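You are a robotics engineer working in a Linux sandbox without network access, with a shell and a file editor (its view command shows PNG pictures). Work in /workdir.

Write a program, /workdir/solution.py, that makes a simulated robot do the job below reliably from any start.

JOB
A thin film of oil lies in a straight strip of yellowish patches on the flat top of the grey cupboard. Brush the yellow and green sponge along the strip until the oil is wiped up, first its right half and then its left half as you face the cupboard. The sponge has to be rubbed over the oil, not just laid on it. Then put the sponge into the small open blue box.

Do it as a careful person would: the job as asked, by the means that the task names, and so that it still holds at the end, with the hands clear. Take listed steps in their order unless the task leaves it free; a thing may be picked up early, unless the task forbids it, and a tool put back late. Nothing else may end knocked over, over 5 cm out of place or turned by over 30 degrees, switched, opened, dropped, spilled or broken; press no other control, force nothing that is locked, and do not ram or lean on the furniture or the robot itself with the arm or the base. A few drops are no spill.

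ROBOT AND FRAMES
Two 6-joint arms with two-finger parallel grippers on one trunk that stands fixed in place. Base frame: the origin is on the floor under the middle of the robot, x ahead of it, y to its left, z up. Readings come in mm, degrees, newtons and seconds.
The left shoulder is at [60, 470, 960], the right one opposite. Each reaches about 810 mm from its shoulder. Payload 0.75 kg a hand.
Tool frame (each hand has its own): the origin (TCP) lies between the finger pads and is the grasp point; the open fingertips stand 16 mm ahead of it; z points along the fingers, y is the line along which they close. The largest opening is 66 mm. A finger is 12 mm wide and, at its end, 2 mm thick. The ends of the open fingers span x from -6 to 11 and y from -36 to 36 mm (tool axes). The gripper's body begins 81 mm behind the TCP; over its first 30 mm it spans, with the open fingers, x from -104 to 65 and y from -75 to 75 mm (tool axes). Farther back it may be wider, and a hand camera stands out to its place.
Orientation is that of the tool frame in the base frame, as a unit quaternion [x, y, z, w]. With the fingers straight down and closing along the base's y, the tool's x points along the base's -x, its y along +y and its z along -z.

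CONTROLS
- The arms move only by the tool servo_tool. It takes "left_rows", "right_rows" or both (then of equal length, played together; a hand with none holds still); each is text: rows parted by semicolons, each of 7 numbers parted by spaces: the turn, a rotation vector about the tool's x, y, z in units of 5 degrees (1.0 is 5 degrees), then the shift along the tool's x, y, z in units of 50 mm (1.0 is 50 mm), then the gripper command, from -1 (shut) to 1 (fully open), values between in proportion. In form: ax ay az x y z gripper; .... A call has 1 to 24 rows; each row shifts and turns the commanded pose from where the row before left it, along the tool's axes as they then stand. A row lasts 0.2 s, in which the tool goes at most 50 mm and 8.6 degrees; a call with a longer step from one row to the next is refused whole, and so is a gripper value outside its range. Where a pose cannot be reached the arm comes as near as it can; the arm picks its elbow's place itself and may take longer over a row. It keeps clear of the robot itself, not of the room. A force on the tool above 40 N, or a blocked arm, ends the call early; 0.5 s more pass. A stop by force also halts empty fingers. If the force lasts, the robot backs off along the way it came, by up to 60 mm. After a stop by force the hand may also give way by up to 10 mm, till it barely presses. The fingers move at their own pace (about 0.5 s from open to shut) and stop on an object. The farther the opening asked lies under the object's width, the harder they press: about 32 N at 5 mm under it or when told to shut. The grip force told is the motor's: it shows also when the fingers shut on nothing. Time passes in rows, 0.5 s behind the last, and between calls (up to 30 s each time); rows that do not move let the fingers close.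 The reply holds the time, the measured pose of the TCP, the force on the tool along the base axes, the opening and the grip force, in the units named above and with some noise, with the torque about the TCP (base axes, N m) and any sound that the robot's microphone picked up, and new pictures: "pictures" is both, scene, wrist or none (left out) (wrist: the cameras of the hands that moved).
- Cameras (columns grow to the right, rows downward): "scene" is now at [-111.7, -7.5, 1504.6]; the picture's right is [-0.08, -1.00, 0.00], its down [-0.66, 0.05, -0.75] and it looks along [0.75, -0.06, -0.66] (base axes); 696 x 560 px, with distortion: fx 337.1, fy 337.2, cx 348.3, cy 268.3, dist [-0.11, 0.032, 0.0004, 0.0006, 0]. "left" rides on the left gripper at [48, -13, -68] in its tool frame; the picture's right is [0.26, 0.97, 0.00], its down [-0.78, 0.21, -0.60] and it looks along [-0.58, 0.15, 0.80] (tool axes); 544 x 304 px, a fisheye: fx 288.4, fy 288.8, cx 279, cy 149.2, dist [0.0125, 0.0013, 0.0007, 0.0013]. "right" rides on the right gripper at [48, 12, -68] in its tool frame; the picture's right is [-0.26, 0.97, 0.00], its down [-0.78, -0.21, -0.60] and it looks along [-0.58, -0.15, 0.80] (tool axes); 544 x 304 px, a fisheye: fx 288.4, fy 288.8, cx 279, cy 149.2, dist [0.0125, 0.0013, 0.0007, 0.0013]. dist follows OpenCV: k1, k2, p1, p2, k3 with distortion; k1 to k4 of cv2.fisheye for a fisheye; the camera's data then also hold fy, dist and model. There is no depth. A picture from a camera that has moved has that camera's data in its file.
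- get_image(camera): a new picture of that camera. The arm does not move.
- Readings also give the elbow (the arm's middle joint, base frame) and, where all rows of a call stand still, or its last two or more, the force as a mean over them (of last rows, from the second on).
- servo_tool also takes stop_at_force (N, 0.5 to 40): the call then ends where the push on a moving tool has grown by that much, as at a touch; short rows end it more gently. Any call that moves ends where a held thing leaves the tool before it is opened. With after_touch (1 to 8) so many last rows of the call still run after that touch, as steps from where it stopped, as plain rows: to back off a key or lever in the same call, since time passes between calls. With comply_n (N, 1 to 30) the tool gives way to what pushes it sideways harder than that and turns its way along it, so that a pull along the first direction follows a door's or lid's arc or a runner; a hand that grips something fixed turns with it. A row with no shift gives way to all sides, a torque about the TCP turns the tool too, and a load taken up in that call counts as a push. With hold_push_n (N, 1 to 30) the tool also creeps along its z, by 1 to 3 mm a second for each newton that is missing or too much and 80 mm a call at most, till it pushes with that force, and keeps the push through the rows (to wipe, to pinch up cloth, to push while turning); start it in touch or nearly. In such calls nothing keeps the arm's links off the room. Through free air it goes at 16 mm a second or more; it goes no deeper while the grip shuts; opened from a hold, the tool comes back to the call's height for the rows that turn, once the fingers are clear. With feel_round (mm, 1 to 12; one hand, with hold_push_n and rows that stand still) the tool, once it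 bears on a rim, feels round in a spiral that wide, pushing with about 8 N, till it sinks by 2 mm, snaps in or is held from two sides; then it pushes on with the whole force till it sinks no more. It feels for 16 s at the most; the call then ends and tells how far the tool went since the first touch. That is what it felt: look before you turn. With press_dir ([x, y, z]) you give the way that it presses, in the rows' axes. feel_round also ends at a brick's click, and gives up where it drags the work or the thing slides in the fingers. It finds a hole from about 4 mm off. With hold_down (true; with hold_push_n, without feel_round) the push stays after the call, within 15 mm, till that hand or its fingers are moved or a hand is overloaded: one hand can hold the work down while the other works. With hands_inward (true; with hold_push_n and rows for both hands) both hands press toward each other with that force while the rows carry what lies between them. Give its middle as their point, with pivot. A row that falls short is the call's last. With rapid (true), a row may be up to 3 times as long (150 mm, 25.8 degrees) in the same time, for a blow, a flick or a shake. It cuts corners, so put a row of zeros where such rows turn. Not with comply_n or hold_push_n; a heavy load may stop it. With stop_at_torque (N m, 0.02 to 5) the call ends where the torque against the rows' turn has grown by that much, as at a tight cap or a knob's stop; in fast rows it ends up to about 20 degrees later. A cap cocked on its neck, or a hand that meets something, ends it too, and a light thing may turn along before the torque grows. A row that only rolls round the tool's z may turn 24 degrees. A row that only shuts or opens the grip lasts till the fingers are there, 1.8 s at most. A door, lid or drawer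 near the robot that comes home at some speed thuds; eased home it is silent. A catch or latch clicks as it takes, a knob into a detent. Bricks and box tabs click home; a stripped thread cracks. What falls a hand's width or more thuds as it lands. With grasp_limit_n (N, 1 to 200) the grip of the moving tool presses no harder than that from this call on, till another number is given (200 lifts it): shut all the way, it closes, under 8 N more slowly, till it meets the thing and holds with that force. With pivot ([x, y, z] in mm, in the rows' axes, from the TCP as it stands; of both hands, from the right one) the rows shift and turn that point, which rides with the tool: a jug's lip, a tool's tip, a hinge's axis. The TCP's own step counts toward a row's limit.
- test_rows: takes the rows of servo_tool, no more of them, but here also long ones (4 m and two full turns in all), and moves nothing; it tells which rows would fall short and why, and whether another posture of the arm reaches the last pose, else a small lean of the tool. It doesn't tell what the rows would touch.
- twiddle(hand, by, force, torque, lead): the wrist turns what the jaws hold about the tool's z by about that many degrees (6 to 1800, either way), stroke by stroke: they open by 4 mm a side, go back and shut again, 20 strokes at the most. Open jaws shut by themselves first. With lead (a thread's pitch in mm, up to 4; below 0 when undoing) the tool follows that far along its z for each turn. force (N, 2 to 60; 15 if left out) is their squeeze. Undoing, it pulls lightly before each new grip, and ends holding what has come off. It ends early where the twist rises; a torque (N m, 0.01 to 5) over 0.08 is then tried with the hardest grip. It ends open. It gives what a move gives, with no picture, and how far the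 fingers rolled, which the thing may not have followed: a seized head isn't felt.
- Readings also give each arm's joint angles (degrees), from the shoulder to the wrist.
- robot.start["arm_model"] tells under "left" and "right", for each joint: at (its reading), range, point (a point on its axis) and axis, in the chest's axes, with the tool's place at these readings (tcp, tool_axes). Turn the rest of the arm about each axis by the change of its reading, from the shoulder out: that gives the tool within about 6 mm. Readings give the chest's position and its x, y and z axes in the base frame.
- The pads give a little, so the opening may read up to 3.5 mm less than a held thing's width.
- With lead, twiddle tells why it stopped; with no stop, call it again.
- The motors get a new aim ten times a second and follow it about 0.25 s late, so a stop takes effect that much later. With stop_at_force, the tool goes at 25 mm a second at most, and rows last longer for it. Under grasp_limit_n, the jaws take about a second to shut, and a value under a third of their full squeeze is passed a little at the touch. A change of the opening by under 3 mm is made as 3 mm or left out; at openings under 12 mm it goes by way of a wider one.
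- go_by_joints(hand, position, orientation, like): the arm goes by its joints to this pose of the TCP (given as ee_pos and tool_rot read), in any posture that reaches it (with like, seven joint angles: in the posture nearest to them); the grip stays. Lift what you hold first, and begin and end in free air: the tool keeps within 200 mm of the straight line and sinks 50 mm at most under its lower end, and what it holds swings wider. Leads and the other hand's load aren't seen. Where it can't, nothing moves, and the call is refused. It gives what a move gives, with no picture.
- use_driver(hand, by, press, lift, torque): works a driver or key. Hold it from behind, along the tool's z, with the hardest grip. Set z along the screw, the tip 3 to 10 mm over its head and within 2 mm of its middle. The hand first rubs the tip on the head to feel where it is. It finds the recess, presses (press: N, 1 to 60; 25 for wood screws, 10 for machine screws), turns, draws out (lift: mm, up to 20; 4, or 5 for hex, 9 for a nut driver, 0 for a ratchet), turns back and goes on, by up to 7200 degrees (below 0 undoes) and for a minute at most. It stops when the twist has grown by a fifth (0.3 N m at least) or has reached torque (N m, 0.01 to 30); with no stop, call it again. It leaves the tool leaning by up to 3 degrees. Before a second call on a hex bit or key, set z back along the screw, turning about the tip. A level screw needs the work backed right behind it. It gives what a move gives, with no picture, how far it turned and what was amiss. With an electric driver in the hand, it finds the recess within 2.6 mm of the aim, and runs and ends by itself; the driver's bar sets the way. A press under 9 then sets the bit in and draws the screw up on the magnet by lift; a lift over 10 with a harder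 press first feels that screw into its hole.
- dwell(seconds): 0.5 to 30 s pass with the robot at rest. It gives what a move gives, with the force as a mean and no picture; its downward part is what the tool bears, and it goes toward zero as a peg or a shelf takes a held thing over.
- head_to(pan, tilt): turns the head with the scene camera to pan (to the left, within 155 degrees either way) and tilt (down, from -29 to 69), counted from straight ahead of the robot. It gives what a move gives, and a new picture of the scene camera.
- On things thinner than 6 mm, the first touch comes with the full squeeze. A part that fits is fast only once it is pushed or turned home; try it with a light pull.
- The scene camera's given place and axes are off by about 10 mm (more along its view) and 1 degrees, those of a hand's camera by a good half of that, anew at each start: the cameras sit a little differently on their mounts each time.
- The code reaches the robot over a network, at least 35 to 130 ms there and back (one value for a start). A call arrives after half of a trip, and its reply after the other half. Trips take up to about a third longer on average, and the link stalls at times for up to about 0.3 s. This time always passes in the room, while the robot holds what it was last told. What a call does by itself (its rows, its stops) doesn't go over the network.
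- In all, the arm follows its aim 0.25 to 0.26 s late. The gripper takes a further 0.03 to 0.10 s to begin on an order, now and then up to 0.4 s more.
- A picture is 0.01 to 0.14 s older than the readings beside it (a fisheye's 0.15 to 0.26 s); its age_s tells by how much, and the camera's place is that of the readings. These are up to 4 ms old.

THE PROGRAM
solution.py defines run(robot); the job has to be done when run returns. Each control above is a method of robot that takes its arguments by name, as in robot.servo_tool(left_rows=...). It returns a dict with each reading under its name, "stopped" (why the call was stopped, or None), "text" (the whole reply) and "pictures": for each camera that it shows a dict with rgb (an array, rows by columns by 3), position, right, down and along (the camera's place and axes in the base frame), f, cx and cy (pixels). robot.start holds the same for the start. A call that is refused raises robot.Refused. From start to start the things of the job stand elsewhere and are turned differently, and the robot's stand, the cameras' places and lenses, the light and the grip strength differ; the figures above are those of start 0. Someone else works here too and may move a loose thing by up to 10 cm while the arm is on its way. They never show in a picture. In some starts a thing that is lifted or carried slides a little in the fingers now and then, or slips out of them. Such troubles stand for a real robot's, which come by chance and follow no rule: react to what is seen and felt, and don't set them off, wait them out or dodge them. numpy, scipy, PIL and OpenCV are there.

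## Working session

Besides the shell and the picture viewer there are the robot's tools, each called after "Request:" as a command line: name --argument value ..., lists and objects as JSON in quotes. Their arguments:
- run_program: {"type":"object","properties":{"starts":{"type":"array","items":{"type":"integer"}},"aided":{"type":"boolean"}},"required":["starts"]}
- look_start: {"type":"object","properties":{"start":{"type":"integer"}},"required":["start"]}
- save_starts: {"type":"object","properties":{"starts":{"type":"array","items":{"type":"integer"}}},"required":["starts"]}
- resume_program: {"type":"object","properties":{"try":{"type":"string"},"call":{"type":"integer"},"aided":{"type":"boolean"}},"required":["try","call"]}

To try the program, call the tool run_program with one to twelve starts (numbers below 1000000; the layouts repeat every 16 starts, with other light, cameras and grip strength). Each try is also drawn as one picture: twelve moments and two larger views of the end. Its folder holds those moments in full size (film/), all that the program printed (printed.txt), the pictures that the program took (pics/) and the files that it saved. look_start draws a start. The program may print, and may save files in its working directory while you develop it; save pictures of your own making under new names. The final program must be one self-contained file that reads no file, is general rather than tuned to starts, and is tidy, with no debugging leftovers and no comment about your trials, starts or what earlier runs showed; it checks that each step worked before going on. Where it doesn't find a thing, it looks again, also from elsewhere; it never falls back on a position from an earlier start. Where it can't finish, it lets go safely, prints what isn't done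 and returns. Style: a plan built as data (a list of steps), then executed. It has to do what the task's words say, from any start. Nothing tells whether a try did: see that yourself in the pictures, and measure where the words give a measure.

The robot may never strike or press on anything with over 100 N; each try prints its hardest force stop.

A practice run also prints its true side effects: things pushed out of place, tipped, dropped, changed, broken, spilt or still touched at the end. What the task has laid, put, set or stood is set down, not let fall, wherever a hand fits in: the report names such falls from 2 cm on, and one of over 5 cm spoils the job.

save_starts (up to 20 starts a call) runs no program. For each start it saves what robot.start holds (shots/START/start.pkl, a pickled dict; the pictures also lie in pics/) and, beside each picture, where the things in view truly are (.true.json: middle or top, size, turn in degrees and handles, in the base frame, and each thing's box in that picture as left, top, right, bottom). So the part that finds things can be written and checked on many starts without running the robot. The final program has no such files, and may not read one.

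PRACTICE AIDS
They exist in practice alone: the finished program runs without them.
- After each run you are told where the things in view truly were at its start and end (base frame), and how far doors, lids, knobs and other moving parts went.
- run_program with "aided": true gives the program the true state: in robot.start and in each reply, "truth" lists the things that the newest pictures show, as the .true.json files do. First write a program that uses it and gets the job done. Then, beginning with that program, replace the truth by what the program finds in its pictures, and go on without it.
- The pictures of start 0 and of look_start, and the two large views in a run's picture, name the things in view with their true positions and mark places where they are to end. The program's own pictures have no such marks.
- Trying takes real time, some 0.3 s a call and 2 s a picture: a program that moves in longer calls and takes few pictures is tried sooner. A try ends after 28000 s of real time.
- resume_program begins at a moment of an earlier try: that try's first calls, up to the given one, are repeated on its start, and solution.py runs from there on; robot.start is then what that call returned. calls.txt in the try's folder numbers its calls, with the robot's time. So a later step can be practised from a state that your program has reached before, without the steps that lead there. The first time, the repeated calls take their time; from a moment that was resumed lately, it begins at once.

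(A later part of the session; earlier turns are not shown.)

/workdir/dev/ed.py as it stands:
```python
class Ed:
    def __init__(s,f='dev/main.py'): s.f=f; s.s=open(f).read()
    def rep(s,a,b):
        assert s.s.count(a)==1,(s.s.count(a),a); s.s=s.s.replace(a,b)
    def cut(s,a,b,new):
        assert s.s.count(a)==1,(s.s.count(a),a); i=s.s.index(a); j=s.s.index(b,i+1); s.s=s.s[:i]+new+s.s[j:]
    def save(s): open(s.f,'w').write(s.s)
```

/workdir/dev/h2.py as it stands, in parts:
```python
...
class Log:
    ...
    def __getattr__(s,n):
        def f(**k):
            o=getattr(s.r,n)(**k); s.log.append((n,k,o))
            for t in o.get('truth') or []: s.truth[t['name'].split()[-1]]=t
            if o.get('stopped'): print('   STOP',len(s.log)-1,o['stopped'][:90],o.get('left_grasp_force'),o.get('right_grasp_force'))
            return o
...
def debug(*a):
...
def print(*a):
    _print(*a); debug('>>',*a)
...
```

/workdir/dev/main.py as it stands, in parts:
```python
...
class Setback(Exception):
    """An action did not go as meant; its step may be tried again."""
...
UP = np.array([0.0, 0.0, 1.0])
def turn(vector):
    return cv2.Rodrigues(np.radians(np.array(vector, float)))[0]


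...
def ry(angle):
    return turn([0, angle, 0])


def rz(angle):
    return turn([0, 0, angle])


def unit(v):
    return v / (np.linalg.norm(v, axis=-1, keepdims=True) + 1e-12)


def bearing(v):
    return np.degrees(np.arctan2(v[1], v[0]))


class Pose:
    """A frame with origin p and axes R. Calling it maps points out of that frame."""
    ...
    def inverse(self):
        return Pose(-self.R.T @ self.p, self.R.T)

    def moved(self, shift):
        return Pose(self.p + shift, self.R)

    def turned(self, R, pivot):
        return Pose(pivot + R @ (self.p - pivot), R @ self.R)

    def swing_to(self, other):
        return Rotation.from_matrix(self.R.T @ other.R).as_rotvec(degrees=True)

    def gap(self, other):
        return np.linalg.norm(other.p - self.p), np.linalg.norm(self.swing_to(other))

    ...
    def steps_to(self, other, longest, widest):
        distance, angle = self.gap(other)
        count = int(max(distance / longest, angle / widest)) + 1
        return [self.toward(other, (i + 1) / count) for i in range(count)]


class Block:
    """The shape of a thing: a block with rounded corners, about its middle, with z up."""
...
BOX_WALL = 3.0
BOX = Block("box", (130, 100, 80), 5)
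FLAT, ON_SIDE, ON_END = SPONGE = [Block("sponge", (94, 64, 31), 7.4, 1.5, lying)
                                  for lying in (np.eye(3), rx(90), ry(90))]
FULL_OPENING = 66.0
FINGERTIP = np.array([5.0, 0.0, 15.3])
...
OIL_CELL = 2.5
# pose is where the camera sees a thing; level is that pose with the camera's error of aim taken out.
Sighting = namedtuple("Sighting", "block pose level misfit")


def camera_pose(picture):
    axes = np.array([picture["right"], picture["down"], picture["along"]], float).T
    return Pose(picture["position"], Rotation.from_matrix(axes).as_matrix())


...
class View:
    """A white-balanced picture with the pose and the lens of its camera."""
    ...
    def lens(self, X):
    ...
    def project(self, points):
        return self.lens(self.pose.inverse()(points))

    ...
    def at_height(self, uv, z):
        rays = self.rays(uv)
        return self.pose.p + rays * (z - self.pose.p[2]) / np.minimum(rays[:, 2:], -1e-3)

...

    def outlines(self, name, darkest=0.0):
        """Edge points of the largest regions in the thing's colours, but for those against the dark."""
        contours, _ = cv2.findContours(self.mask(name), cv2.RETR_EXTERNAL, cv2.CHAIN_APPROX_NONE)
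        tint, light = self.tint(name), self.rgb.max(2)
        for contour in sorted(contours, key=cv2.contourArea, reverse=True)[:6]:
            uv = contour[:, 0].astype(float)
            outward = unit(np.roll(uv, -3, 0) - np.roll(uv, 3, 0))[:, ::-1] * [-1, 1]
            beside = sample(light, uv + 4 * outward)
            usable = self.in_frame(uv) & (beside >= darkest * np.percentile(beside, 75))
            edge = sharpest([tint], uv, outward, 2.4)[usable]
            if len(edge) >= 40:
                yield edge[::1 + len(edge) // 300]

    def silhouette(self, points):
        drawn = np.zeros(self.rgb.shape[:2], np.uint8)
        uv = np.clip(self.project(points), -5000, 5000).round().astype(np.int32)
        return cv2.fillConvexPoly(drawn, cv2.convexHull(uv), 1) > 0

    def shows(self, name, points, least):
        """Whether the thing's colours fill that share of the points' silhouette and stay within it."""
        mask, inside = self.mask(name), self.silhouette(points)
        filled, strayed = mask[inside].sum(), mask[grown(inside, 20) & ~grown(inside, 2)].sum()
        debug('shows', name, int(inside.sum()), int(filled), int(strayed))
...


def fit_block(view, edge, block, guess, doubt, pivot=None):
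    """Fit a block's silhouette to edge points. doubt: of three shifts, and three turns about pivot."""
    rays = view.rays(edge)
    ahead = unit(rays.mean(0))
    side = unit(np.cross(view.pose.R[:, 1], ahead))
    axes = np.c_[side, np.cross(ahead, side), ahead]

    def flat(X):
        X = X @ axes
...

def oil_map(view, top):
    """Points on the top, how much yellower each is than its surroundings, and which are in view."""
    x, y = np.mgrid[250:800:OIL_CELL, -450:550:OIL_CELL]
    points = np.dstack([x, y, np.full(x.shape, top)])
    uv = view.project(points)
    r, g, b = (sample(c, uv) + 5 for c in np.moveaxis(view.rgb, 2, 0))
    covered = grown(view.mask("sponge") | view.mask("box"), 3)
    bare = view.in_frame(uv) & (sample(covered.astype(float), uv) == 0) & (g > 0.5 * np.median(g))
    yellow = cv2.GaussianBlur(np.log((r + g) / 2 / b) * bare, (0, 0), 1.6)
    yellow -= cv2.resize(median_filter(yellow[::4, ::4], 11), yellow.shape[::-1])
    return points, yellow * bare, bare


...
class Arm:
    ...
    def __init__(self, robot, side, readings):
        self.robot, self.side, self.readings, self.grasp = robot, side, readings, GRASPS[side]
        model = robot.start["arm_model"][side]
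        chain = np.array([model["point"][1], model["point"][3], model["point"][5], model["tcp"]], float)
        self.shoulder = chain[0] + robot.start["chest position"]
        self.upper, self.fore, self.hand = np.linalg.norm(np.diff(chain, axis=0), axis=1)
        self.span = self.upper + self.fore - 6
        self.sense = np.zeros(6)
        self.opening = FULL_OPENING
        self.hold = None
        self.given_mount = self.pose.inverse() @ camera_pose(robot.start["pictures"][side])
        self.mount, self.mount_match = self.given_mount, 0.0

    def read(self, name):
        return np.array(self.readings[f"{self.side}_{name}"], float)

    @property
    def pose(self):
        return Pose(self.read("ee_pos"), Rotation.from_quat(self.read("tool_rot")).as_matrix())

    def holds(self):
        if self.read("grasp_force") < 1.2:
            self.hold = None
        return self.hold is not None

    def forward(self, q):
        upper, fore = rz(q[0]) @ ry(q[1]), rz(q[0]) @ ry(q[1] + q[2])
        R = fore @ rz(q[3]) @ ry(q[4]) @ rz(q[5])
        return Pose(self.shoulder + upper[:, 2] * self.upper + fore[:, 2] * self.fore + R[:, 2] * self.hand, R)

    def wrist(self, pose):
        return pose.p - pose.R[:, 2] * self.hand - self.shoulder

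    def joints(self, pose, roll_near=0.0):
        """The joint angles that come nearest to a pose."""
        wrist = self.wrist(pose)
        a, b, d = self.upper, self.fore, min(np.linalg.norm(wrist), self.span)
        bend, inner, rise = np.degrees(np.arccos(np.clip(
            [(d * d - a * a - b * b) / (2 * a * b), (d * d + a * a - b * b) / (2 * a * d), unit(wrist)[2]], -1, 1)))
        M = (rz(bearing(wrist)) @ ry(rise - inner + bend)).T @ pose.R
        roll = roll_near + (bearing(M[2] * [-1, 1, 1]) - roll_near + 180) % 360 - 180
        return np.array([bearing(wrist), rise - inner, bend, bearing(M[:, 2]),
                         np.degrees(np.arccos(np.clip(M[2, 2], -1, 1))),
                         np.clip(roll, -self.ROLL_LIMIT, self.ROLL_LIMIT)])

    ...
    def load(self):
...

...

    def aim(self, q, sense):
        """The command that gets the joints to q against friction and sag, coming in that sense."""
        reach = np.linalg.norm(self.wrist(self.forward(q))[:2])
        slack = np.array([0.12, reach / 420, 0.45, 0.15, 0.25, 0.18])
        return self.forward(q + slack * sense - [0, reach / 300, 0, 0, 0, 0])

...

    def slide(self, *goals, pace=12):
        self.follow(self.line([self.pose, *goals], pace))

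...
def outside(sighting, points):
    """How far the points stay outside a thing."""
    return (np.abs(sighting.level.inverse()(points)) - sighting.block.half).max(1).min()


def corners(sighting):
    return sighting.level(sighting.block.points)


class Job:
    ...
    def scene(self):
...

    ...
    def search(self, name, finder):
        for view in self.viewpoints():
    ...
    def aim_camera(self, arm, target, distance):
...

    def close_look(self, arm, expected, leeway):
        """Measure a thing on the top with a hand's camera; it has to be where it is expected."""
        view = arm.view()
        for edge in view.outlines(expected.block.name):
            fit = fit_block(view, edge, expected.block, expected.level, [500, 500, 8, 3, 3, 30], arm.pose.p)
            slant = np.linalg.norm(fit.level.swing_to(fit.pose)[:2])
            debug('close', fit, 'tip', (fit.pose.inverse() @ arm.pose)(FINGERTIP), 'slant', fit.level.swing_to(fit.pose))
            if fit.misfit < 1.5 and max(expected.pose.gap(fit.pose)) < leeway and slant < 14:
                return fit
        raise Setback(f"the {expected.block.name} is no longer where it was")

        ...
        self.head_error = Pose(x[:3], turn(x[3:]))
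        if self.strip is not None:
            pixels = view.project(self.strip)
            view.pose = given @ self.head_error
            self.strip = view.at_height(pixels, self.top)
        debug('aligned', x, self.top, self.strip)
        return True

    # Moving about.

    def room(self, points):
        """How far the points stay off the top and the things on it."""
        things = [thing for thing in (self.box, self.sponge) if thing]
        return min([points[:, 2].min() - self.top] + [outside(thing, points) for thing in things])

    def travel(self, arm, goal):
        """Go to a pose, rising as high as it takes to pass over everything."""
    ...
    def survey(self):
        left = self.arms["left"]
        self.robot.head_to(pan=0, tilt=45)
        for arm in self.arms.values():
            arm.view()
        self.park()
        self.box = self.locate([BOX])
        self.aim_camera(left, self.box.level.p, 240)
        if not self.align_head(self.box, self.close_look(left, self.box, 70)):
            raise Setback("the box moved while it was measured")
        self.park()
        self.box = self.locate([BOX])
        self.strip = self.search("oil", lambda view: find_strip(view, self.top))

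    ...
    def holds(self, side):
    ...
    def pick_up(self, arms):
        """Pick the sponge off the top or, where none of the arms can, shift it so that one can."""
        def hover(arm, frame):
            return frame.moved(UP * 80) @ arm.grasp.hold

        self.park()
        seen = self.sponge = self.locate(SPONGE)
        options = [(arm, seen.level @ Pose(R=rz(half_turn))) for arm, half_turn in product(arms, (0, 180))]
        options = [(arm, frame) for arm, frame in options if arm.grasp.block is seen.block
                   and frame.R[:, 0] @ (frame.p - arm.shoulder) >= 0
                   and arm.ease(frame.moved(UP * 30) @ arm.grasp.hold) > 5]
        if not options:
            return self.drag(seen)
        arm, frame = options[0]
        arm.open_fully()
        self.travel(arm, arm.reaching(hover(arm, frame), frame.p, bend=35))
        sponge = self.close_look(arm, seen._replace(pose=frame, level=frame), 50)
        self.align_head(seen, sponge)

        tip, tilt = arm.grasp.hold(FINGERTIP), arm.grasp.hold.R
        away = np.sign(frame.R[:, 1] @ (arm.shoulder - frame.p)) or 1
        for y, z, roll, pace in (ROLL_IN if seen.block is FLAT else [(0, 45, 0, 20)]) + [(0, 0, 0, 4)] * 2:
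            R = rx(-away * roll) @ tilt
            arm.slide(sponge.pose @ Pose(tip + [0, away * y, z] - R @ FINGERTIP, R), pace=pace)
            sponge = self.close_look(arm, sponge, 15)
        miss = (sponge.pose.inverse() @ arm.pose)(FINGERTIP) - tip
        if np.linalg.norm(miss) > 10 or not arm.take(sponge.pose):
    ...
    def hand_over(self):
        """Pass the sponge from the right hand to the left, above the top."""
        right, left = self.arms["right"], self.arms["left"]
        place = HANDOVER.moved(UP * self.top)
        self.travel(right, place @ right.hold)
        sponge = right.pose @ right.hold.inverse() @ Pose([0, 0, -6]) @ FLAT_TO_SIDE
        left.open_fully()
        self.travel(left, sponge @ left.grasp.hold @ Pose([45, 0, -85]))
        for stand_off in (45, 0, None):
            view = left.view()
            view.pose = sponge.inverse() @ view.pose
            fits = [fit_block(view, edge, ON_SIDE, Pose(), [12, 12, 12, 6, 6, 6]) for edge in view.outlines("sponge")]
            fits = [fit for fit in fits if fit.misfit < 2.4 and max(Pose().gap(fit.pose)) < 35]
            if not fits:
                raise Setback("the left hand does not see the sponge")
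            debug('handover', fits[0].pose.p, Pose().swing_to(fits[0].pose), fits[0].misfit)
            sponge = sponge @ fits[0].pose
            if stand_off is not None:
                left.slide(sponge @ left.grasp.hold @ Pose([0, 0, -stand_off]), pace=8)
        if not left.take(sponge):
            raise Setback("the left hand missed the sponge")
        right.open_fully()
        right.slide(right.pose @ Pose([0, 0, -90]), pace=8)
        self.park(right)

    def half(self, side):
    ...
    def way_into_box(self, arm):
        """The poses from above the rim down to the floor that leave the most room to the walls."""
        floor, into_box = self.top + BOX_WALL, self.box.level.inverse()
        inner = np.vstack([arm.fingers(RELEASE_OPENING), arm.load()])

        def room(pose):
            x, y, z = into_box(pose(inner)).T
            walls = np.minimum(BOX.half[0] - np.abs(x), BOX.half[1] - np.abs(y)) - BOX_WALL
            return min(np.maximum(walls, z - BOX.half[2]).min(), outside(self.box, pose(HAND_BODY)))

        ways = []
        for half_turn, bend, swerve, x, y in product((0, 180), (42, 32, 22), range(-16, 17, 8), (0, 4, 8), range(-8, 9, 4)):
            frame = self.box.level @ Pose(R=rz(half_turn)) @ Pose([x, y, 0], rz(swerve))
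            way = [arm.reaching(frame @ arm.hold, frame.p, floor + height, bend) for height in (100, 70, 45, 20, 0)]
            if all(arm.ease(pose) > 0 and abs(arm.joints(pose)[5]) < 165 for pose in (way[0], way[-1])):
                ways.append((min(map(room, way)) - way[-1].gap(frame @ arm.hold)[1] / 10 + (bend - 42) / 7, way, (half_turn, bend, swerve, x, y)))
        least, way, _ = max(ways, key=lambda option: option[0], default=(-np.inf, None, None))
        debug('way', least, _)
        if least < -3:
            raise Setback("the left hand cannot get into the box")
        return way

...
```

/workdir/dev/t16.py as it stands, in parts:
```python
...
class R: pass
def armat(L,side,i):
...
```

```bash
cd /workdir; cp dev/main.py dev/main_v1.py; python3 - <<'E'
import sys; sys.path.insert(0,'dev')
from ed import Ed
e=Ed()
e.rep('BOX = Block("box", (130, 100, 80), 5)','BOX = Block("box", (130, 100, 80), 7)')
e.rep('''# pose is where the camera sees a thing; level is that pose with the camera's error of aim taken out.
Sighting = namedtuple("Sighting", "block pose level misfit")
''','''Sighting = namedtuple("Sighting", "block pose misfit")
''')
e.cut("def fit_block(","def oil_map(",'''def fit_block(view, edge, block, guess, doubt, pivot, first_turns=((0, 0, 0),)):
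    """Fit a block's silhouette to edge points, starting from each of the turns about the pivot.
    doubt tells how unsure the guess is: in three shifts and in three turns."""
    rays = view.rays(edge)
    ahead = unit(rays.mean(0))
    side = unit(np.cross(view.pose.R[:, 1], ahead))
    axes = np.c_[side, np.cross(ahead, side), ahead]

    def flat(X):
        X = X @ axes
        return X[:, :2] / np.maximum(X[:, 2:], 0.05 * np.linalg.norm(X, axis=1, keepdims=True)) * view.K[0, 0]

    def pose(x):
        return guess.moved(x[:3]).turned(turn(x[3:]), pivot)

    def outside(x):
        points = flat(pose(x)(block.points) - view.pose.p)
        hull = points[cv2.convexHull(points.astype(np.float32), returnPoints=False)[:, 0]]
        normals = unit(np.roll(hull, -1, 0) - hull)[:, ::-1] * [1, -1]
        return (seen @ normals.T - (hull * normals).sum(1)).max(1)

    def cost(x, scale):
        d = outside(x)
        return scale * np.r_[np.sign(d) * np.sqrt(np.log1p((d / scale)**2) * 100 / len(d)), x / doubt]

    def refined(x):
        for scale in (4.0, 1.0):
            x = least_squares(cost, x, args=(scale,), max_nfev=30, ftol=1e-4, x_scale=5.0).x
        return x

    seen = flat(rays)
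    best = min((refined(np.r_[0.0, 0, 0, angles]) for angles in first_turns),
               key=lambda x: np.linalg.norm(cost(x, 1.0)))
    return Sighting(block, pose(best), np.minimum(np.abs(outside(best)), 3).mean())


def find_block(view, blocks, top):
    """The best sighting of one of the blocks resting on the cupboard's top, or None."""
    sightings, mask = [], view.mask(blocks[0].name)
    for edge, block in product(view.outlines(blocks[0].name), blocks):
        height = top + block.half[2]
        middle = view.at_height(edge.mean(0), height)[0]
        size = np.ptp(edge, axis=0).max() / np.ptp(view.project(middle + block.points), axis=0).max()
        if not (200 < middle[0] < 850 and abs(middle[1]) < 620 and 0.4 < size < 2.5):
            continue
        fit = fit_block(view, edge, block, Pose(middle), [500, 500, 5, 1, 1, 500], middle,
                        [UP * heading for heading in (-45, 0, 45, 90)])
        filled = mask[view.silhouette(fit.pose(block.points))]
        if fit.misfit < 1.2 and abs(fit.pose.p[2] - height) < 50 and filled.sum() > 0.55 * len(filled):
            resting = Pose(view.at_height(view.project(fit.pose.p), height)[0], fit.pose.level().R)
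            sightings.append(fit._replace(pose=resting))
    return min(sightings, key=lambda sighting: sighting.misfit, default=None)


''')
e.rep('''    def swing_to(self, other):''','''    def level(self):
        return Pose(self.p, rz(bearing(self.R[:, 0])))

    def swing_to(self, other):''')
e.rep("def outlines(self, name, darkest=0.0):","def outlines(self, name, darkest=0.55):")
# arm
e.rep('''        self.sense = np.zeros(6)
        self.opening''','''        self.sense = np.zeros(6)
        self.skew = np.zeros(3)
        self.opening''')
e.rep('''    @property
    def pose(self):
        return Pose(self.read("ee_pos"), Rotation.from_quat(self.read("tool_rot")).as_matrix())
''','''    def skewed(self, pose, sign=1):
        """The tool's true pose when the motors tell this one; with sign -1 the other way round."""
        return Pose(pose.p, turn(sign * rz(bearing(pose.p - self.shoulder)) @ self.skew) @ pose.R)

    @property
    def pose(self):
        return self.skewed(Pose(self.read("ee_pos"), Rotation.from_quat(self.read("tool_rot")).as_matrix()))
''')
e.rep('''        return Pose(self.shoulder + upper[:, 2] * self.upper + fore[:, 2] * self.fore + R[:, 2] * self.hand, R)
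''','''        wrist = self.shoulder + upper[:, 2] * self.upper + fore[:, 2] * self.fore
        return self.skewed(Pose(wrist + R[:, 2] * self.hand, R))
''')
e.rep("return pose.p - pose.R[:, 2] * self.hand - self.shoulder","return pose.p - self.skewed(pose, -1).R[:, 2] * self.hand - self.shoulder")
e.rep("ry(rise - inner + bend)).T @ pose.R","ry(rise - inner + bend)).T @ self.skewed(pose, -1).R")
e.cut("    def aim(self, q, sense):","    def slide(",'''    def aim(self, q):
        """The command that gets the joints to q against sag, and against friction in the sense they turn."""
        reach = np.linalg.norm(self.wrist(self.forward(q))[:2])
        slack = np.array([0.12, reach / 420, 0.45, 0.15, 0.25, 0.18])
        return self.skewed(self.forward(q + slack * self.sense - [0, reach / 300, 0, 0, 0, 0]), -1)

    def rows(self, path):
        """The rows that lead from here along a path, each with the index of the point it heads for."""
        q = self.joints(self.pose)
        last = self.aim(q)
        for index, (before, after) in enumerate(zip([q] + path, path)):
            self.sense = np.clip(self.sense + (after - before) / 0.06, -1, 1)
            for aim in last.steps_to(self.aim(after), 48, 8.4):
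                row = np.r_[last.swing_to(aim) / 5, last.inverse()(aim.p) / 50, 2 * self.opening / FULL_OPENING - 1]
                yield " ".join(f"{value:.5f}" for value in row), index
                last = aim

    def play(self, path):
        """Run a path till it ends or a call is stopped. Gives what is left of it, and the stop."""
        rows = list(self.rows(path))
        for first in range(0, len(rows), 24):
            texts, indices = zip(*rows[first:first + 24])
            reply = self.robot.servo_tool(**{f"{self.side}_rows": "; ".join(texts)})
            self.readings.update(reply)
            if self.hold and not self.holds():
                raise Setback("the sponge slipped out of the fingers")
            if reply["stopped"]:
                self.sense = np.zeros(6)
                row = re.search(r"row (\\d+)", reply["stopped"])
                return path[indices[:int(row[1]) if row else 1][-1]:], reply["stopped"]
        return [], None

    def follow(self, path):
        """Run a path to its end. It goes on after a stop that is not from meeting anything: a soft
        load may be reported lost while it is held, and a stretched arm's friction reads as force."""
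        path, stops = path + path[-1:], []
        while path:
            path, stopped = self.play(path)
            if stopped:
                stuck = any(np.linalg.norm(self.pose.p - earlier) < 2 for earlier in stops)
                friction = "force" in stopped and self.joints(self.pose)[2] < 65 and not stuck
                if not (friction or "left the tool" in stopped) or len(stops) > 20:
                    raise Setback(stopped)
                stops.append(self.pose.p)

''')
e.rep("sighting.level.inverse()(points)","sighting.pose.inverse()(points)")
e.rep("return sighting.level(sighting.block.points)","return sighting.pose(sighting.block.points)")
e.cut("    def close_look(","    # Moving about.",'''    def close_look(self, arm, expected, leeway, first_turns=((0, 0, 0),)):
        """Measure a thing on the top with a hand's camera; it has to be where it is expected."""
        view = arm.view()
        for edge in view.outlines(expected.block.name):
            fit = fit_block(view, edge, expected.block, expected.pose.level(), [500, 500, 8, 3, 3, 30],
                            arm.pose.p, first_turns)
            debug('close', fit, 'tip', (fit.pose.inverse() @ arm.pose)(FINGERTIP), 'slant', expected.pose.level().swing_to(fit.pose))
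            if fit.misfit < 1.5 and max(expected.pose.gap(fit.pose)) < leeway and fit.pose.R[2, 2] > 0.97:
                return fit
        raise Setback(f"the {expected.block.name} is no longer where it was")

    def measure(self, arm, seen):
        """Measure what the head has seen with a hand's camera. The thing stands level, which tells
        how the hand is skewed; where it stands tells how the head camera is off."""
        fit = self.close_look(arm, seen, 70, [(0, 0, 0), (5, 0, 0), (-5, 0, 0), (0, 5, 0), (0, -5, 0)])
        view = self.scene()
        if not view.shows(seen.block.name, corners(seen), 0.2):
            raise Setback(f"the {seen.block.name} has been moved")
        skew = fit.pose.R @ fit.pose.swing_to(seen.pose)
        measured = fit._replace(pose=fit.pose.turned(turn(skew), arm.pose.p))
        arm.skew += rz(-bearing(arm.pose.p - arm.shoulder)) @ skew
        debug('skew', arm.side, arm.skew, measured)
        self.align_head(view, seen, measured)
        return measured

    def align_head(self, view, seen, measured):
        """Correct the top's height and the head camera's pose by all that the hands have measured."""
        given = view.pose @ self.head_error.inverse()
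        self.anchors[seen.block.name] = given, measured, view.project(seen.pose.p)
        self.top = np.mean([thing.pose.p[2] - thing.block.half[2] for _, thing, _ in self.anchors.values()])

        def cost(x):
            error = Pose(x[:3], turn(x[3:]))
            misses = [view.lens((camera @ error).inverse()([*thing.pose.p[:2], self.top + thing.block.half[2]])) - uv
                      for camera, thing, uv in self.anchors.values()]
            return np.r_[np.ravel(misses), x / [10, 10, 15, 1, 1, 1]]

        x = least_squares(cost, np.zeros(6)).x
        self.head_error = Pose(x[:3], turn(x[3:]))
        if self.strip is not None:
            pixels = view.project(self.strip)
            view.pose = given @ self.head_error
            self.strip = view.at_height(pixels, self.top)
        debug('aligned', x, self.top, self.strip)

''')
e.rep('''        self.aim_camera(left, self.box.level.p, 240)
        if not self.align_head(self.box, self.close_look(left, self.box, 70)):
            raise Setback("the box moved while it was measured")
''','''        for distance in (280, 250):
            self.aim_camera(left, self.box.pose.p, distance)
            self.box = self.measure(left, self.box)
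''')
e.rep("seen.level @ Pose(R=rz(half_turn))","seen.pose @ Pose(R=rz(half_turn))")
e.rep('''        sponge = self.close_look(arm, seen._replace(pose=frame, level=frame), 50)
        self.align_head(seen, sponge)
''','''        sponge = self.measure(arm, seen._replace(pose=frame))
''')
e.rep('''fits = [fit_block(view, edge, ON_SIDE, Pose(), [12, 12, 12, 6, 6, 6]) for edge in view.outlines("sponge")]''',
 '''fits = [fit_block(view, edge, ON_SIDE, Pose(), [12, 12, 12, 6, 6, 6], np.zeros(3))
                    for edge in view.outlines("sponge", darkest=0)]''')
e.rep("self.box.level.inverse()","self.box.pose.inverse()")
e.rep("frame = self.box.level @","frame = self.box.pose @")
e.save()
E
grep -n "\.level\b" dev/main.py; cat dev/t8.py; python3 dev/t8.py; grep -h "shows sponge" runs/01[345]*/debug.txt | awk '{printf "%s:%.2f/%d ", $1, $5/$4, $6}'
```

```text
314:            resting = Pose(view.at_height(view.project(fit.pose.p), height)[0], fit.pose.level().R)
616:            fit = fit_block(view, edge, expected.block, expected.pose.level(), [500, 500, 8, 3, 3, 30],
618:            debug('close', fit, 'tip', (fit.pose.inverse() @ arm.pose)(FINGERTIP), 'slant', expected.pose.level().swing_to(fit.pose))
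exec(open('dev/ld.py').read())
for i in range(16):
    s=pickle.load(open(f'shots/{i}/start.pkl','rb')); p=s['pictures']['scene']
    t=json.load(open(f'shots/{i}/pics/000_scene.true.json'))['things']
    v=View(p,camera_pose(p)); t0=time.time(); out=[i]
    for bl,tr in ((SPONGE,t[0]),([BOX],t[1])):
        f=find_block(v,bl,900)
        out+=['|',None] if f is None else ['|',bl.index(f.block),f.level.p-tr['centre'],round((bearing(f.level.R[:,0])-tyaw(tr)+90)%180-90,1),round(f.misfit,2),""]
    st=find_strip(v,900)
    print(*out,None if st is None else st[:,:2].round().tolist(),round(time.time()-t0,1))
[17]:0.78/0 [86]:0.19/0 [16]:0.45/0 [84]:0.14/0 [15]:0.88/0 [81]:0.17/0 [16]:0.93/0 [85]:0.27/0 [16]:0.95/0 [15]:0.89/0 [84]:0.30/0 [26]:0.97/0 [103]:0.18/0 [15]:0.93/0 [82]:0.19/0 [26]:0.78/0 [103]:0.18/0 [17]:0.88/0 [87]:0.18/0 [17]:0.89/0 [85]:0.19/0 [26]:0.93/0 [102]:0.20/0 [17]:0.92/0 [87]:0.24/0 [16]:0.74/0 [91]:0.16/0 [26]:0.91/0 [104]:0.19/0 [16]:0.95/0 [82]:0.23/0 [17]:0.84/0 [83]:0.18/0 [15]:0.91/0 [80]:0.18/0 [16]:0.91/0 [81]:0.17/0 [17]:0.66/0 [83]:0.16/0 [16]:0.98/0 [79]:0.21/0 [16]:0.91/0 [79]:0.19/0 [16]:0.33/0 [82]:0.18/0 [16]:0.81/0 [15]:0.92/0 [79]:0.19/0 [16]:0.91/0 [81]:0.23/0 [16]:0.62/0 Traceback (most recent call last):
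  File "/workdir/dev/t8.py", line 8, in <module>
    out+=['|',None] if f is None else ['|',bl.index(f.block),f.level.p-tr['centre'],round((bearing(f.level.R[:,0])-tyaw(tr)+90)%180-90,1),round(f.misfit,2),""]
                                                             ^^^^^^^
AttributeError: 'Sighting' object has no attribute 'level'
```

```bash
cd /workdir; python3 - <<'E'
import sys; sys.path.insert(0,'dev')
from ed import Ed
e=Ed()
e.rep('''        """Measure what the head has seen with a hand's camera. The thing stands level, which tells
        how the hand is skewed; where it stands tells how the head camera is off."""''','''        """Measure what the head has seen with a hand's camera. If the head still sees it in the same
        place, the difference tells how the hand is skewed and how the head camera is off."""''')
e.rep('''            raise Setback(f"the {seen.block.name} has been moved")
''','''            return fit
''')
e.rep('''            self.box = self.measure(left, self.box)
''','''            self.box = self.measure(left, self.box)
            if not self.anchors:
                raise Setback("the box moved while it was measured")
''')
e.rep('''                    yield swayed, roll, abs(swerve) / 10 + (cut / 10)**2 + pose.gap(frame @ arm.hold)[1] / 2
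''','''                    lean = pose.gap(frame @ arm.hold)[1]
                    yield swayed, roll, abs(swerve) / 10 + (cut / 10)**2 + lean / 2 + max(55 - bend, 0) / 5
''')
e.rep("                roll = arm.joints(pose)[5]\n","                bend, roll = arm.joints(pose)[[2, 5]]\n")
e.save()
E
sed -i 's/\.level\./.pose./g' dev/t8.py dev/h2.py dev/t16.py; python3 dev/t8.py; cat > dev/t18.py <<'E'
exec(open('dev/t16.py').read().split("if __name__")[0])
FT=[(0, 0, 0), (5, 0, 0), (-5, 0, 0), (0, 5, 0), (0, -5, 0)]
E={0:[],.55:[]}
for d in sorted(glob.glob('runs/01[45]_start*')):
    L=pickle.load(open(d+'/log.pkl','rb')); out=[d[-9:]]
    for side,B,nm in (('left',BOX,'box'),('right',FLAT,'sponge')):
        ii=[k for k in range(5,45) if side in (L[k][2].get('pictures') or {})]; i=ii[0]
        A,v=armat(L,side,i); t=[t for t in L[i][2]['truth'] if nm in t['name']][0]
        p=[L[k][2]['pictures']['scene'] for k in range(4,i) if 'scene' in (L[k][2].get('pictures') or {})][0]
        seen=find_block(View(p,camera_pose(p)),[B],900)
        for dark in (0,.55):
            f=fit_block(v,next(v.outlines(nm,dark)),B,seen.pose,[500,500,8,3,3,30],A.pose.p,FT)
            sk=f.pose.R@f.pose.swing_to(seen.pose); m=f.pose.turned(turn(sk),A.pose.p)
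            out+=['|',m.p-t['centre'],sk,'%.2f'%f.misfit]
            if side=='right':
                prev=m
                for j in ii[1:8]:
                    A2,v2=armat(L,side,j); A2.skew=rz(-bearing(A.pose.p-A.shoulder))@sk; v2.pose=A2.pose@A2.mount
                    t2=[t for t in L[j][2]['truth'] if nm in t['name']][0]
                    f2=fit_block(v2,next(v2.outlines(nm,dark)),B,prev.level(),[500,500,8,3,3,30],A2.pose.p); prev=f2.pose
                    E[dark].append(np.r_[f2.pose.p-t2['centre']-(m.p-t['centre']),f2.pose.level().swing_to(f2.pose)[:2],f2.misfit])
    print(*out)
np.set_printoptions(precision=2)
for k in E: a=np.array(E[k]); print(k,a.mean(0),a.std(0),np.abs(a).max(0))
E
python3 dev/t18.py
```

```text
0 | 0 [ -4.1 -13.   -0.5] -0.1 0.34  | 0 [ -1.3 -24.5   0. ] -0.7 0.35  [[507.0, -39.0], [509.0, 10.0], [507.0, 59.0], [508.0, 107.0]] 0.9
1 | 0 [15.6 -0.8 -0.5] 1.1 0.3  | 0 [10.6 11.1  0. ] 1.9 0.36  [[422.0, -67.0], [423.0, -17.0], [420.0, 35.0], [420.0, 87.0]] 0.9
2 | 0 [-6.4 10.8 -0.5] 1.0 0.27  | 0 [-14.4   8.3   0. ] 0.5 0.34  [[450.0, -9.0], [451.0, 40.0], [448.0, 90.0], [447.0, 141.0]] 0.9
3 | 0 [-1.5  0.9 -0.5] 0.6 0.32  | 0 [-8.6 -8.3  0. ] 0.5 0.36  [[456.0, -20.0], [457.0, 28.0], [454.0, 77.0], [454.0, 127.0]] 1.1
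4 | 0 [-14.9   3.4  -0.5] 0.8 0.29  | 0 [-15.    2.8   0. ] 0.5 0.26  [[444.0, -17.0], [446.0, 32.0], [443.0, 82.0], [444.0, 133.0]] 1.2
5 | 0 [ 21.5 -11.7  -0.5] -0.6 0.24  | 0 [24.1 -8.5  0. ] -0.1 0.27  [[484.0, -30.0], [486.0, 19.0], [483.0, 70.0], [484.0, 121.0]] 1.0
6 | 0 [20.9 -8.  -0.5] -0.2 0.28  | 0 [18.   6.5  0. ] 0.1 0.41  [[478.0, -22.0], [479.0, 28.0], [476.0, 79.0], [477.0, 131.0]] 0.9
7 | 0 [ 9.3  8.1 -0.5] 0.9 0.17  | None [[464.0, -13.0], [465.0, 36.0], [462.0, 86.0], [462.0, 137.0]] 1.1
8 | 0 [ 0.3 -1.3 -0.5] -0.2 0.32  | None [[458.0, -76.0], [460.0, -28.0], [457.0, 19.0], [459.0, 69.0]] 1.0
9 | 0 [  6.3 -16.6  -0.5] -1.0 0.25  | 0 [ 11.3 -15.9   0. ] -1.3 0.24  [[518.0, -87.0], [520.0, -37.0], [518.0, 13.0], [519.0, 64.0]] 1.1
10 | 0 [-33.   -1.1  -0.5] -0.1 0.3  | None [[429.0, -71.0], [432.0, -21.0], [430.0, 29.0], [431.0, 81.0]] 0.8
11 | 0 [-4.4 -2.7 -0.5] -0.2 0.33  | None [[504.0, -24.0], [506.0, 24.0], [502.0, 73.0], [503.0, 123.0]] 1.0
12 | 0 [15.4 11.  -0.5] 0.2 0.22  | 0 [20.5 21.3  0. ] 0.3 0.22  [[426.0, 42.0], [428.0, 92.0], [425.0, 143.0], [427.0, 195.0]] 1.1
13 | 0 [ 6.4 16.9 -0.5] 1.2 0.28  | None [[465.0, 46.0], [465.0, 96.0], [462.0, 145.0], [462.0, 196.0]] 0.9
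14 | 0 [-4.6  9.3 -0.5] -0.1 0.23  | 0 [-6.9  6.   0. ] 0.8 0.29  [[454.0, -12.0], [456.0, 36.0], [453.0, 86.0], [453.0, 137.0]] 0.8
15 | 0 [11.8  1.5 -0.5] 2.0 0.28  | 0 [ 4.4 11.3  0. ] 1.9 0.21  [[469.0, -66.0], [470.0, -16.0], [467.0, 35.0], [466.0, 86.0]] 1.0
14_start1 | [5.2 3.4 1.5] [-1.3 -1.   4.7] 0.66 | [3.8 3.9 1.2] [-1.3 -0.6  5.1] 0.37 | [-0.6  1.6 -1.8] [ 1.4 -0.7  0.3] 0.31 | [-0.6  1.6 -1.8] [ 1.4 -0.7  0.3] 0.31
4_start10 | [0.5 0.5 1.8] [ 3.6 -6.4 -1.8] 0.59 | [-1.9  1.5  3.5] [ 4.  -6.6 -2.2] 0.30 | [-1.9  1.7 -1.6] [ 1.1  2.  -4. ] 0.39 | [-1.9  1.7 -1.5] [ 1.1  2.1 -4. ] 0.22
4_start13 | [-0.5  0.2 -1.2] [-2.4  2.4  3.3] 0.65 | [-0.6  0.7 -1.4] [-2.3  2.4  3.4] 0.62 | [-1.9  4.6  1.1] [0.8 2.2 0.5] 0.26 | [-1.9  4.6  1.1] [0.8 2.2 0.5] 0.26
4_start15 | [ 3.1  2.2 -0.3] [-3.7  0.1  0.3] 0.62 | [ 2.7  2.  -0.5] [-3.8  0.3  0.3] 0.50 | [ 1.2 -0.   4.8] [-1.7 -3.2  5.8] 0.28 | [ 1.2 -0.   4.8] [-1.7 -3.2  5.8] 0.28
14_start2 | [-0.1  2.2 -0.2] [ 1.7  0.5 -2.1] 0.45 | [-0.1  2.2 -0.2] [ 1.7  0.5 -2.1] 0.45 | [-2.8  2.2 -1.9] [ 2.6  2.2 -2.3] 0.32 | [-2.8  2.2 -1.9] [ 2.6  2.2 -2.3] 0.32
14_start3 | [ 3.8 -0.1  4.7] [ 0.1 -2.   0.3] 0.79 | [ 4.4 -0.   5.5] [ 0.1 -2.3  0.3] 0.50 | [ 5.4 -3.7  4.7] [0.6 1.  3.4] 0.33 | [ 5.4 -3.7  4.7] [0.6 1.  3.4] 0.33
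14_start4 | [ 0.2 -7.3  4.1] [ 3.6  0.4 -3.2] 0.47 | [ 0.2 -7.3  4.1] [ 3.6  0.4 -3.2] 0.47 | [-0.9  4.3  4.4] [-2.6  0.6  2.4] 0.31 | [-0.9  4.3  4.4] [-2.6  0.6  2.4] 0.31
14_start5 | [-0.2  0.2  2.2] [ 3.  -2.2 -1.9] 0.56 | [-0.1  0.3  2.2] [ 3.  -2.2 -1.8] 0.38 | [-1.1  7.8  5.2] [ 0.4  1.6 -1. ] 0.32 | [-1.4  7.6  5.1] [ 0.2  1.8 -1.1] 0.28
14_start6 | [ 1.6 -3.   1.5] [0.1 1.2 1.4] 0.48 | [ 1.6 -3.   1.5] [0.1 1.2 1.4] 0.48 | [-0.2  2.1 -1. ] [ 1.7  2.7 -2.8] 0.24 | [-0.2  2.1 -1. ] [ 1.7  2.7 -2.8] 0.24
14_start7 | [ 6.5 -2.1  4. ] [-2.  -5.1  0.5] 0.68 | [-4.5  7.7 -1.1] [ 1.4 -1.2  0.7] 0.52 | [2.2 1.5 1.9] [ 0.2 -0.3  1.9] 0.34 | [2.2 1.5 1.9] [ 0.2 -0.3  1.9] 0.34
14_start8 | [ 1.2 -3.2  0.8] [ 0.8 -1.4 -1.9] 0.79 | [ 1.1 -3.8  0.8] [ 0.6 -1.4 -2.1] 0.42 | [ 3.5 -1.5  0.7] [-0.5  0.   2.8] 0.31 | [ 3.7 -1.3  0.6] [-0.4 -0.1  2.8] 0.28
14_start9 | [2.7 2.8 0.4] [-1.1 -2.8 -1.5] 0.50 | [2.7 2.7 0.3] [-1.1 -2.8 -1.5] 0.49 | [-0.2  1.9  5.9] [-0.3  2.2 -1.8] 0.25 | [-0.2  1.9  5.9] [-0.3  2.2 -1.8] 0.25
5_start10 | [-0.   1.3  1.7] [ 3.8 -6.3 -1.7] 0.61 | [-2.4  2.1  3.8] [ 4.1 -6.6 -2.1] 0.31 | [-1.9  1.7 -1.7] [ 1.3  2.1 -4.2] 0.40 | [-1.9  2.  -1.5] [ 1.4  2.1 -4.2] 0.23
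_start101 | [0.2 1.5 2.8] [ 3.3 -2.2 -0.8] 0.42 | [0.2 1.5 2.8] [ 3.3 -2.2 -0.8] 0.42 | [-2.   7.6  5. ] [-0.3  2.   0.6] 0.29 | [-2.1  7.5  5. ] [-0.3  2.1  0.6] 0.27
_start102 | [ 1.6 -3.7  1.7] [0.2 1.2 0.9] 0.44 | [ 1.6 -3.7  1.7] [0.2 1.2 0.9] 0.44 | [-0.8  1.8 -1.4] [ 1.4  2.8 -2.8] 0.26 | [-0.8  1.8 -1.4] [ 1.4  2.8 -2.8] 0.26
_start103 | [-3.4  5.3  0.2] [ 0.7 -2.1  0. ] 0.83 | [-3.8  5.6  0.3] [ 0.8 -2.   0. ] 0.40 | [1.5 1.8 2.2] [0.5 0.2 1.7] 0.29 | [1.5 1.8 2.2] [0.5 0.2 1.7] 0.29
_start104 | [-0.4  0.1  0.1] [ 1.6 -0.9 -1.2] 0.43 | [-0.4  0.1  0.1] [ 1.6 -0.9 -1.2] 0.43 | [ 4.3 -1.5  0.3] [-0.4 -0.4  2.4] 0.32 | [ 4.1 -1.5  0.3] [-0.4 -0.3  2.4] 0.28
_start105 | [3.5 3.6 0. ] [-1.4 -2.9 -0.3] 0.97 | [4.  3.6 0.8] [-1.4 -3.2 -0.4] 0.44 | [0.3 2.2 5.3] [-0.4  2.3 -0.7] 0.26 | [0.3 2.2 5.3] [-0.4  2.3 -0.7] 0.26
_start106 | [-0.5 -1.7  0. ] [ 3.6 -5.8 -3.4] 0.70 | [ 0.8 -3.7  0.8] [ 3.2 -6.1 -3.7] 0.36 | [-2.3  2.2 -1.6] [ 1.8  1.8 -3.4] 0.25 | [-2.3  2.2 -1.6] [ 1.8  1.8 -3.4] 0.25
_start107 | [4.7 4.4 1.9] [-0.9 -2.4  8.1] 0.98 | [5.4 4.2 3.5] [-1.  -2.9  8.1] 0.45 | [-0.9  4.5  2.4] [-1.7  0.2  0.8] 0.27 | [-0.9  4.5  2.4] [-1.7  0.2  0.8] 0.27
_start108 | [-0.7 -1.2 -0.3] [-0.4 -1.3 -0.7] 0.47 | [-0.3 -1.3  0. ] [-0.4 -1.4 -0.7] 0.40 | [-4.6 -1.1 -1.7] [-3.1 -1.7  2.2] 0.27 | [-4.6 -1.1 -1.7] [-3.1 -1.7  2.2] 0.27
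_start109 | [-4.8  2.5 -5.2] [-0.5  4.   3.1] 0.97 | [-5.3  0.8 -5.4] [-1.1  4.2  2.7] 0.57 | [-2.   4.6  0.9] [0.5 1.9 1.5] 0.29 | [-2.   4.6  0.9] [0.5 1.9 1.5] 0.29
_start110 | [ 3.2 16.6  2.8] [ 6.6 -1.1 -1.4] 1.37 | [-2.7 -3.2  0.9] [-1.   0.7 -3.9] 0.39 | [ 0.1  0.7 -0. ] [ 1.  -1.7  2.4] 0.38 | [ 0.1  0.7 -0. ] [ 1.  -1.7  2.4] 0.38
5_start12 | [ 0.1 -0.4  0.6] [-0.3 -1.4  0.2] 0.36 | [ 0.1 -0.4  0.6] [-0.3 -1.4  0.2] 0.36 | [-4.2 -1.3 -1.8] [-3.1 -1.   2.5] 0.30 | [-4.2 -1.3 -1.8] [-3.1 -1.   2.5] 0.30
0 [-0.62 -0.3   0.25 -0.3   0.1   0.56] [1.06 1.23 0.85 0.87 0.53 0.23] [3.28 3.64 2.72 2.92 2.11 1.08]
0.55 [-0.61 -0.3   0.23 -0.32  0.11  0.38] [1.04 1.23 0.85 0.87 0.52 0.09] [3.01 3.64 2.74 3.09 1.96 0.66]
```

```bash
cd /workdir; python3 - <<'E'
import re
s=open('dev/h2.py').read()
s=s.replace("if o.get('stopped'): print(","if o.get('stopped'): (debug if 'left the tool' in o['stopped'] else print)(")
open('dev/h2.py','w').write(s)
E
cat dev/main.py dev/h2.py > solution.py
```

```text
(no output)
```

Request:
run_program --starts '[10,12,106,107,108,110,1,7,111,112,113,114]' --aided true

```text
start 10: the program ran to its end; ended at 202 s after 87 calls; force stops 0; side effects: none; picture: runs/017_start10/film.png
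truly, at the start (base frame, mm): sponge middle [535.0, -201.0, 916.0]; sample box middle [619.0, 274.0, 940.0], turned -137.0 degrees
truly, at the end (base frame, mm): sponge middle [615.0, 270.0, 936.0]; sample box middle [615.0, 273.0, 940.0], turned -135.0 degrees
Done: the oil is wiped up and the sponge is in the box.

start 12: the program ran to its end; ended at 204 s after 87 calls; force stops 0; side effects: none; picture: runs/017_start12/film.png
truly, at the start (base frame, mm): sponge middle [402.0, -245.0, 916.0]; sample box middle [499.0, 415.0, 940.0], turned -104.0 degrees
truly, at the end (base frame, mm): sponge middle [499.0, 420.0, 936.0]; sample box middle [501.0, 414.0, 940.0], turned -104.0 degrees
Done: the oil is wiped up and the sponge is in the box.

start 106: the program ran to its end; ended at 203 s after 85 calls; force stops 0; side effects: none; picture: runs/017_start106/film.png
truly, at the start (base frame, mm): sponge middle [535.0, -201.0, 916.0]; sample box middle [619.0, 274.0, 940.0], turned -137.0 degrees
truly, at the end (base frame, mm): sponge middle [529.0, 257.0, 936.0]; sample box middle [532.0, 272.0, 940.0], turned -136.0 degrees
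Done: the oil is wiped up and the sponge is in the box.

start 107: the program ran to its end; ended at 216 s after 88 calls; force stops 0; side effects: none; picture: runs/017_start107/film.png
truly, at the start (base frame, mm): sponge middle [523.0, -118.0, 916.0]; sample box middle [641.0, 233.0, 940.0], turned 91.0 degrees
truly, at the end (base frame, mm): sponge middle [646.0, 232.0, 936.0]; sample box middle [641.0, 233.0, 940.0], turned 91.0 degrees
Done: the oil is wiped up and the sponge is in the box.

start 108: the program ran to its end; ended at 203 s after 86 calls; force stops 0; side effects: none; picture: runs/017_start108/film.png
truly, at the start (base frame, mm): sponge middle [402.0, -245.0, 916.0]; sample box middle [499.0, 415.0, 940.0], turned -104.0 degrees
truly, at the end (base frame, mm): sponge middle [505.0, 419.0, 936.0]; sample box middle [503.0, 414.0, 940.0], turned -104.0 degrees
Done: the oil is wiped up and the sponge is in the box.

start 110: the program ran to its end; ended at 263 s after 129 calls; force stops 0; side effects: sponge is still touched; picture: runs/017_start110/film.png
truly, at the start (base frame, mm): sponge middle [495.0, -190.0, 916.0]; sample box middle [486.0, 256.0, 940.0], turned -79.0 degrees
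truly, at the end (base frame, mm): sponge middle [295.0, 481.0, 1107.0]; sample box middle [482.0, 255.0, 940.0], turned -79.0 degrees
Setback in 'put the sponge into the box and take the hands away': the sponge is nowhere to be seen
Setback in 'put the sponge into the box and take the hands away': the sponge is nowhere to be seen
Not done: put the sponge into the box and take the hands away

start 1: the program ran to its end; ended at 203 s after 87 calls; force stops 0; side effects: none; picture: runs/017_start1/film.png
truly, at the start (base frame, mm): sponge middle [470.0, -263.0, 916.0]; sample box middle [471.0, 248.0, 940.0], turned -143.0 degrees
truly, at the end (base frame, mm): sponge middle [475.0, 249.0, 936.0]; sample box middle [471.0, 249.0, 940.0], turned -143.0 degrees
Done: the oil is wiped up and the sponge is in the box.

start 7: the program ran to its end; ended at 215 s after 87 calls; force stops 0; side effects: none; picture: runs/017_start7/film.png
truly, at the start (base frame, mm): sponge middle [495.0, -297.0, 916.0]; sample box middle [580.0, 324.0, 940.0], turned 136.0 degrees
truly, at the end (base frame, mm): sponge middle [578.0, 334.0, 936.0]; sample box middle [579.0, 326.0, 940.0], turned 135.0 degrees
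Done: the oil is wiped up and the sponge is in the box.

start 111: the program ran to its end; ended at 199 s after 85 calls; force stops 0; side effects: none; picture: runs/017_start111/film.png
truly, at the start (base frame, mm): sponge middle [429.0, -191.0, 916.0]; sample box middle [589.0, 285.0, 940.0], turned -18.0 degrees
truly, at the end (base frame, mm): sponge middle [607.0, 287.0, 936.0]; sample box middle [589.0, 285.0, 940.0], turned -18.0 degrees
Done: the oil is wiped up and the sponge is in the box.

start 112: the program ran to its end; ended at 193 s after 84 calls; force stops 0; side effects: none; picture: runs/017_start112/film.png
truly, at the start (base frame, mm): sponge middle [417.0, -277.0, 916.0]; sample box middle [483.0, 262.0, 940.0], turned -15.0 degrees
truly, at the end (base frame, mm): sponge middle [479.0, 257.0, 936.0]; sample box middle [483.0, 263.0, 940.0], turned -15.0 degrees
Done: the oil is wiped up and the sponge is in the box.

start 113: the program ran to its end; ended at 203 s after 89 calls; force stops 0; side effects: none; picture: runs/017_start113/film.png
truly, at the start (base frame, mm): sponge middle [470.0, -263.0, 916.0]; sample box middle [471.0, 248.0, 940.0], turned -143.0 degrees
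truly, at the end (base frame, mm): sponge middle [476.0, 244.0, 936.0]; sample box middle [471.0, 248.0, 940.0], turned -143.0 degrees
Done: the oil is wiped up and the sponge is in the box.

start 114: the program ran to its end; ended at 201 s after 89 calls; force stops 0; side effects: none; picture: runs/017_start114/film.png
truly, at the start (base frame, mm): sponge middle [396.0, -178.0, 916.0]; sample box middle [406.0, 317.0, 940.0], turned -85.0 degrees
truly, at the end (base frame, mm): sponge middle [402.0, 316.0, 936.0]; sample box middle [404.0, 317.0, 940.0], turned -85.0 degrees
Done: the oil is wiped up and the sponge is in the box.
```

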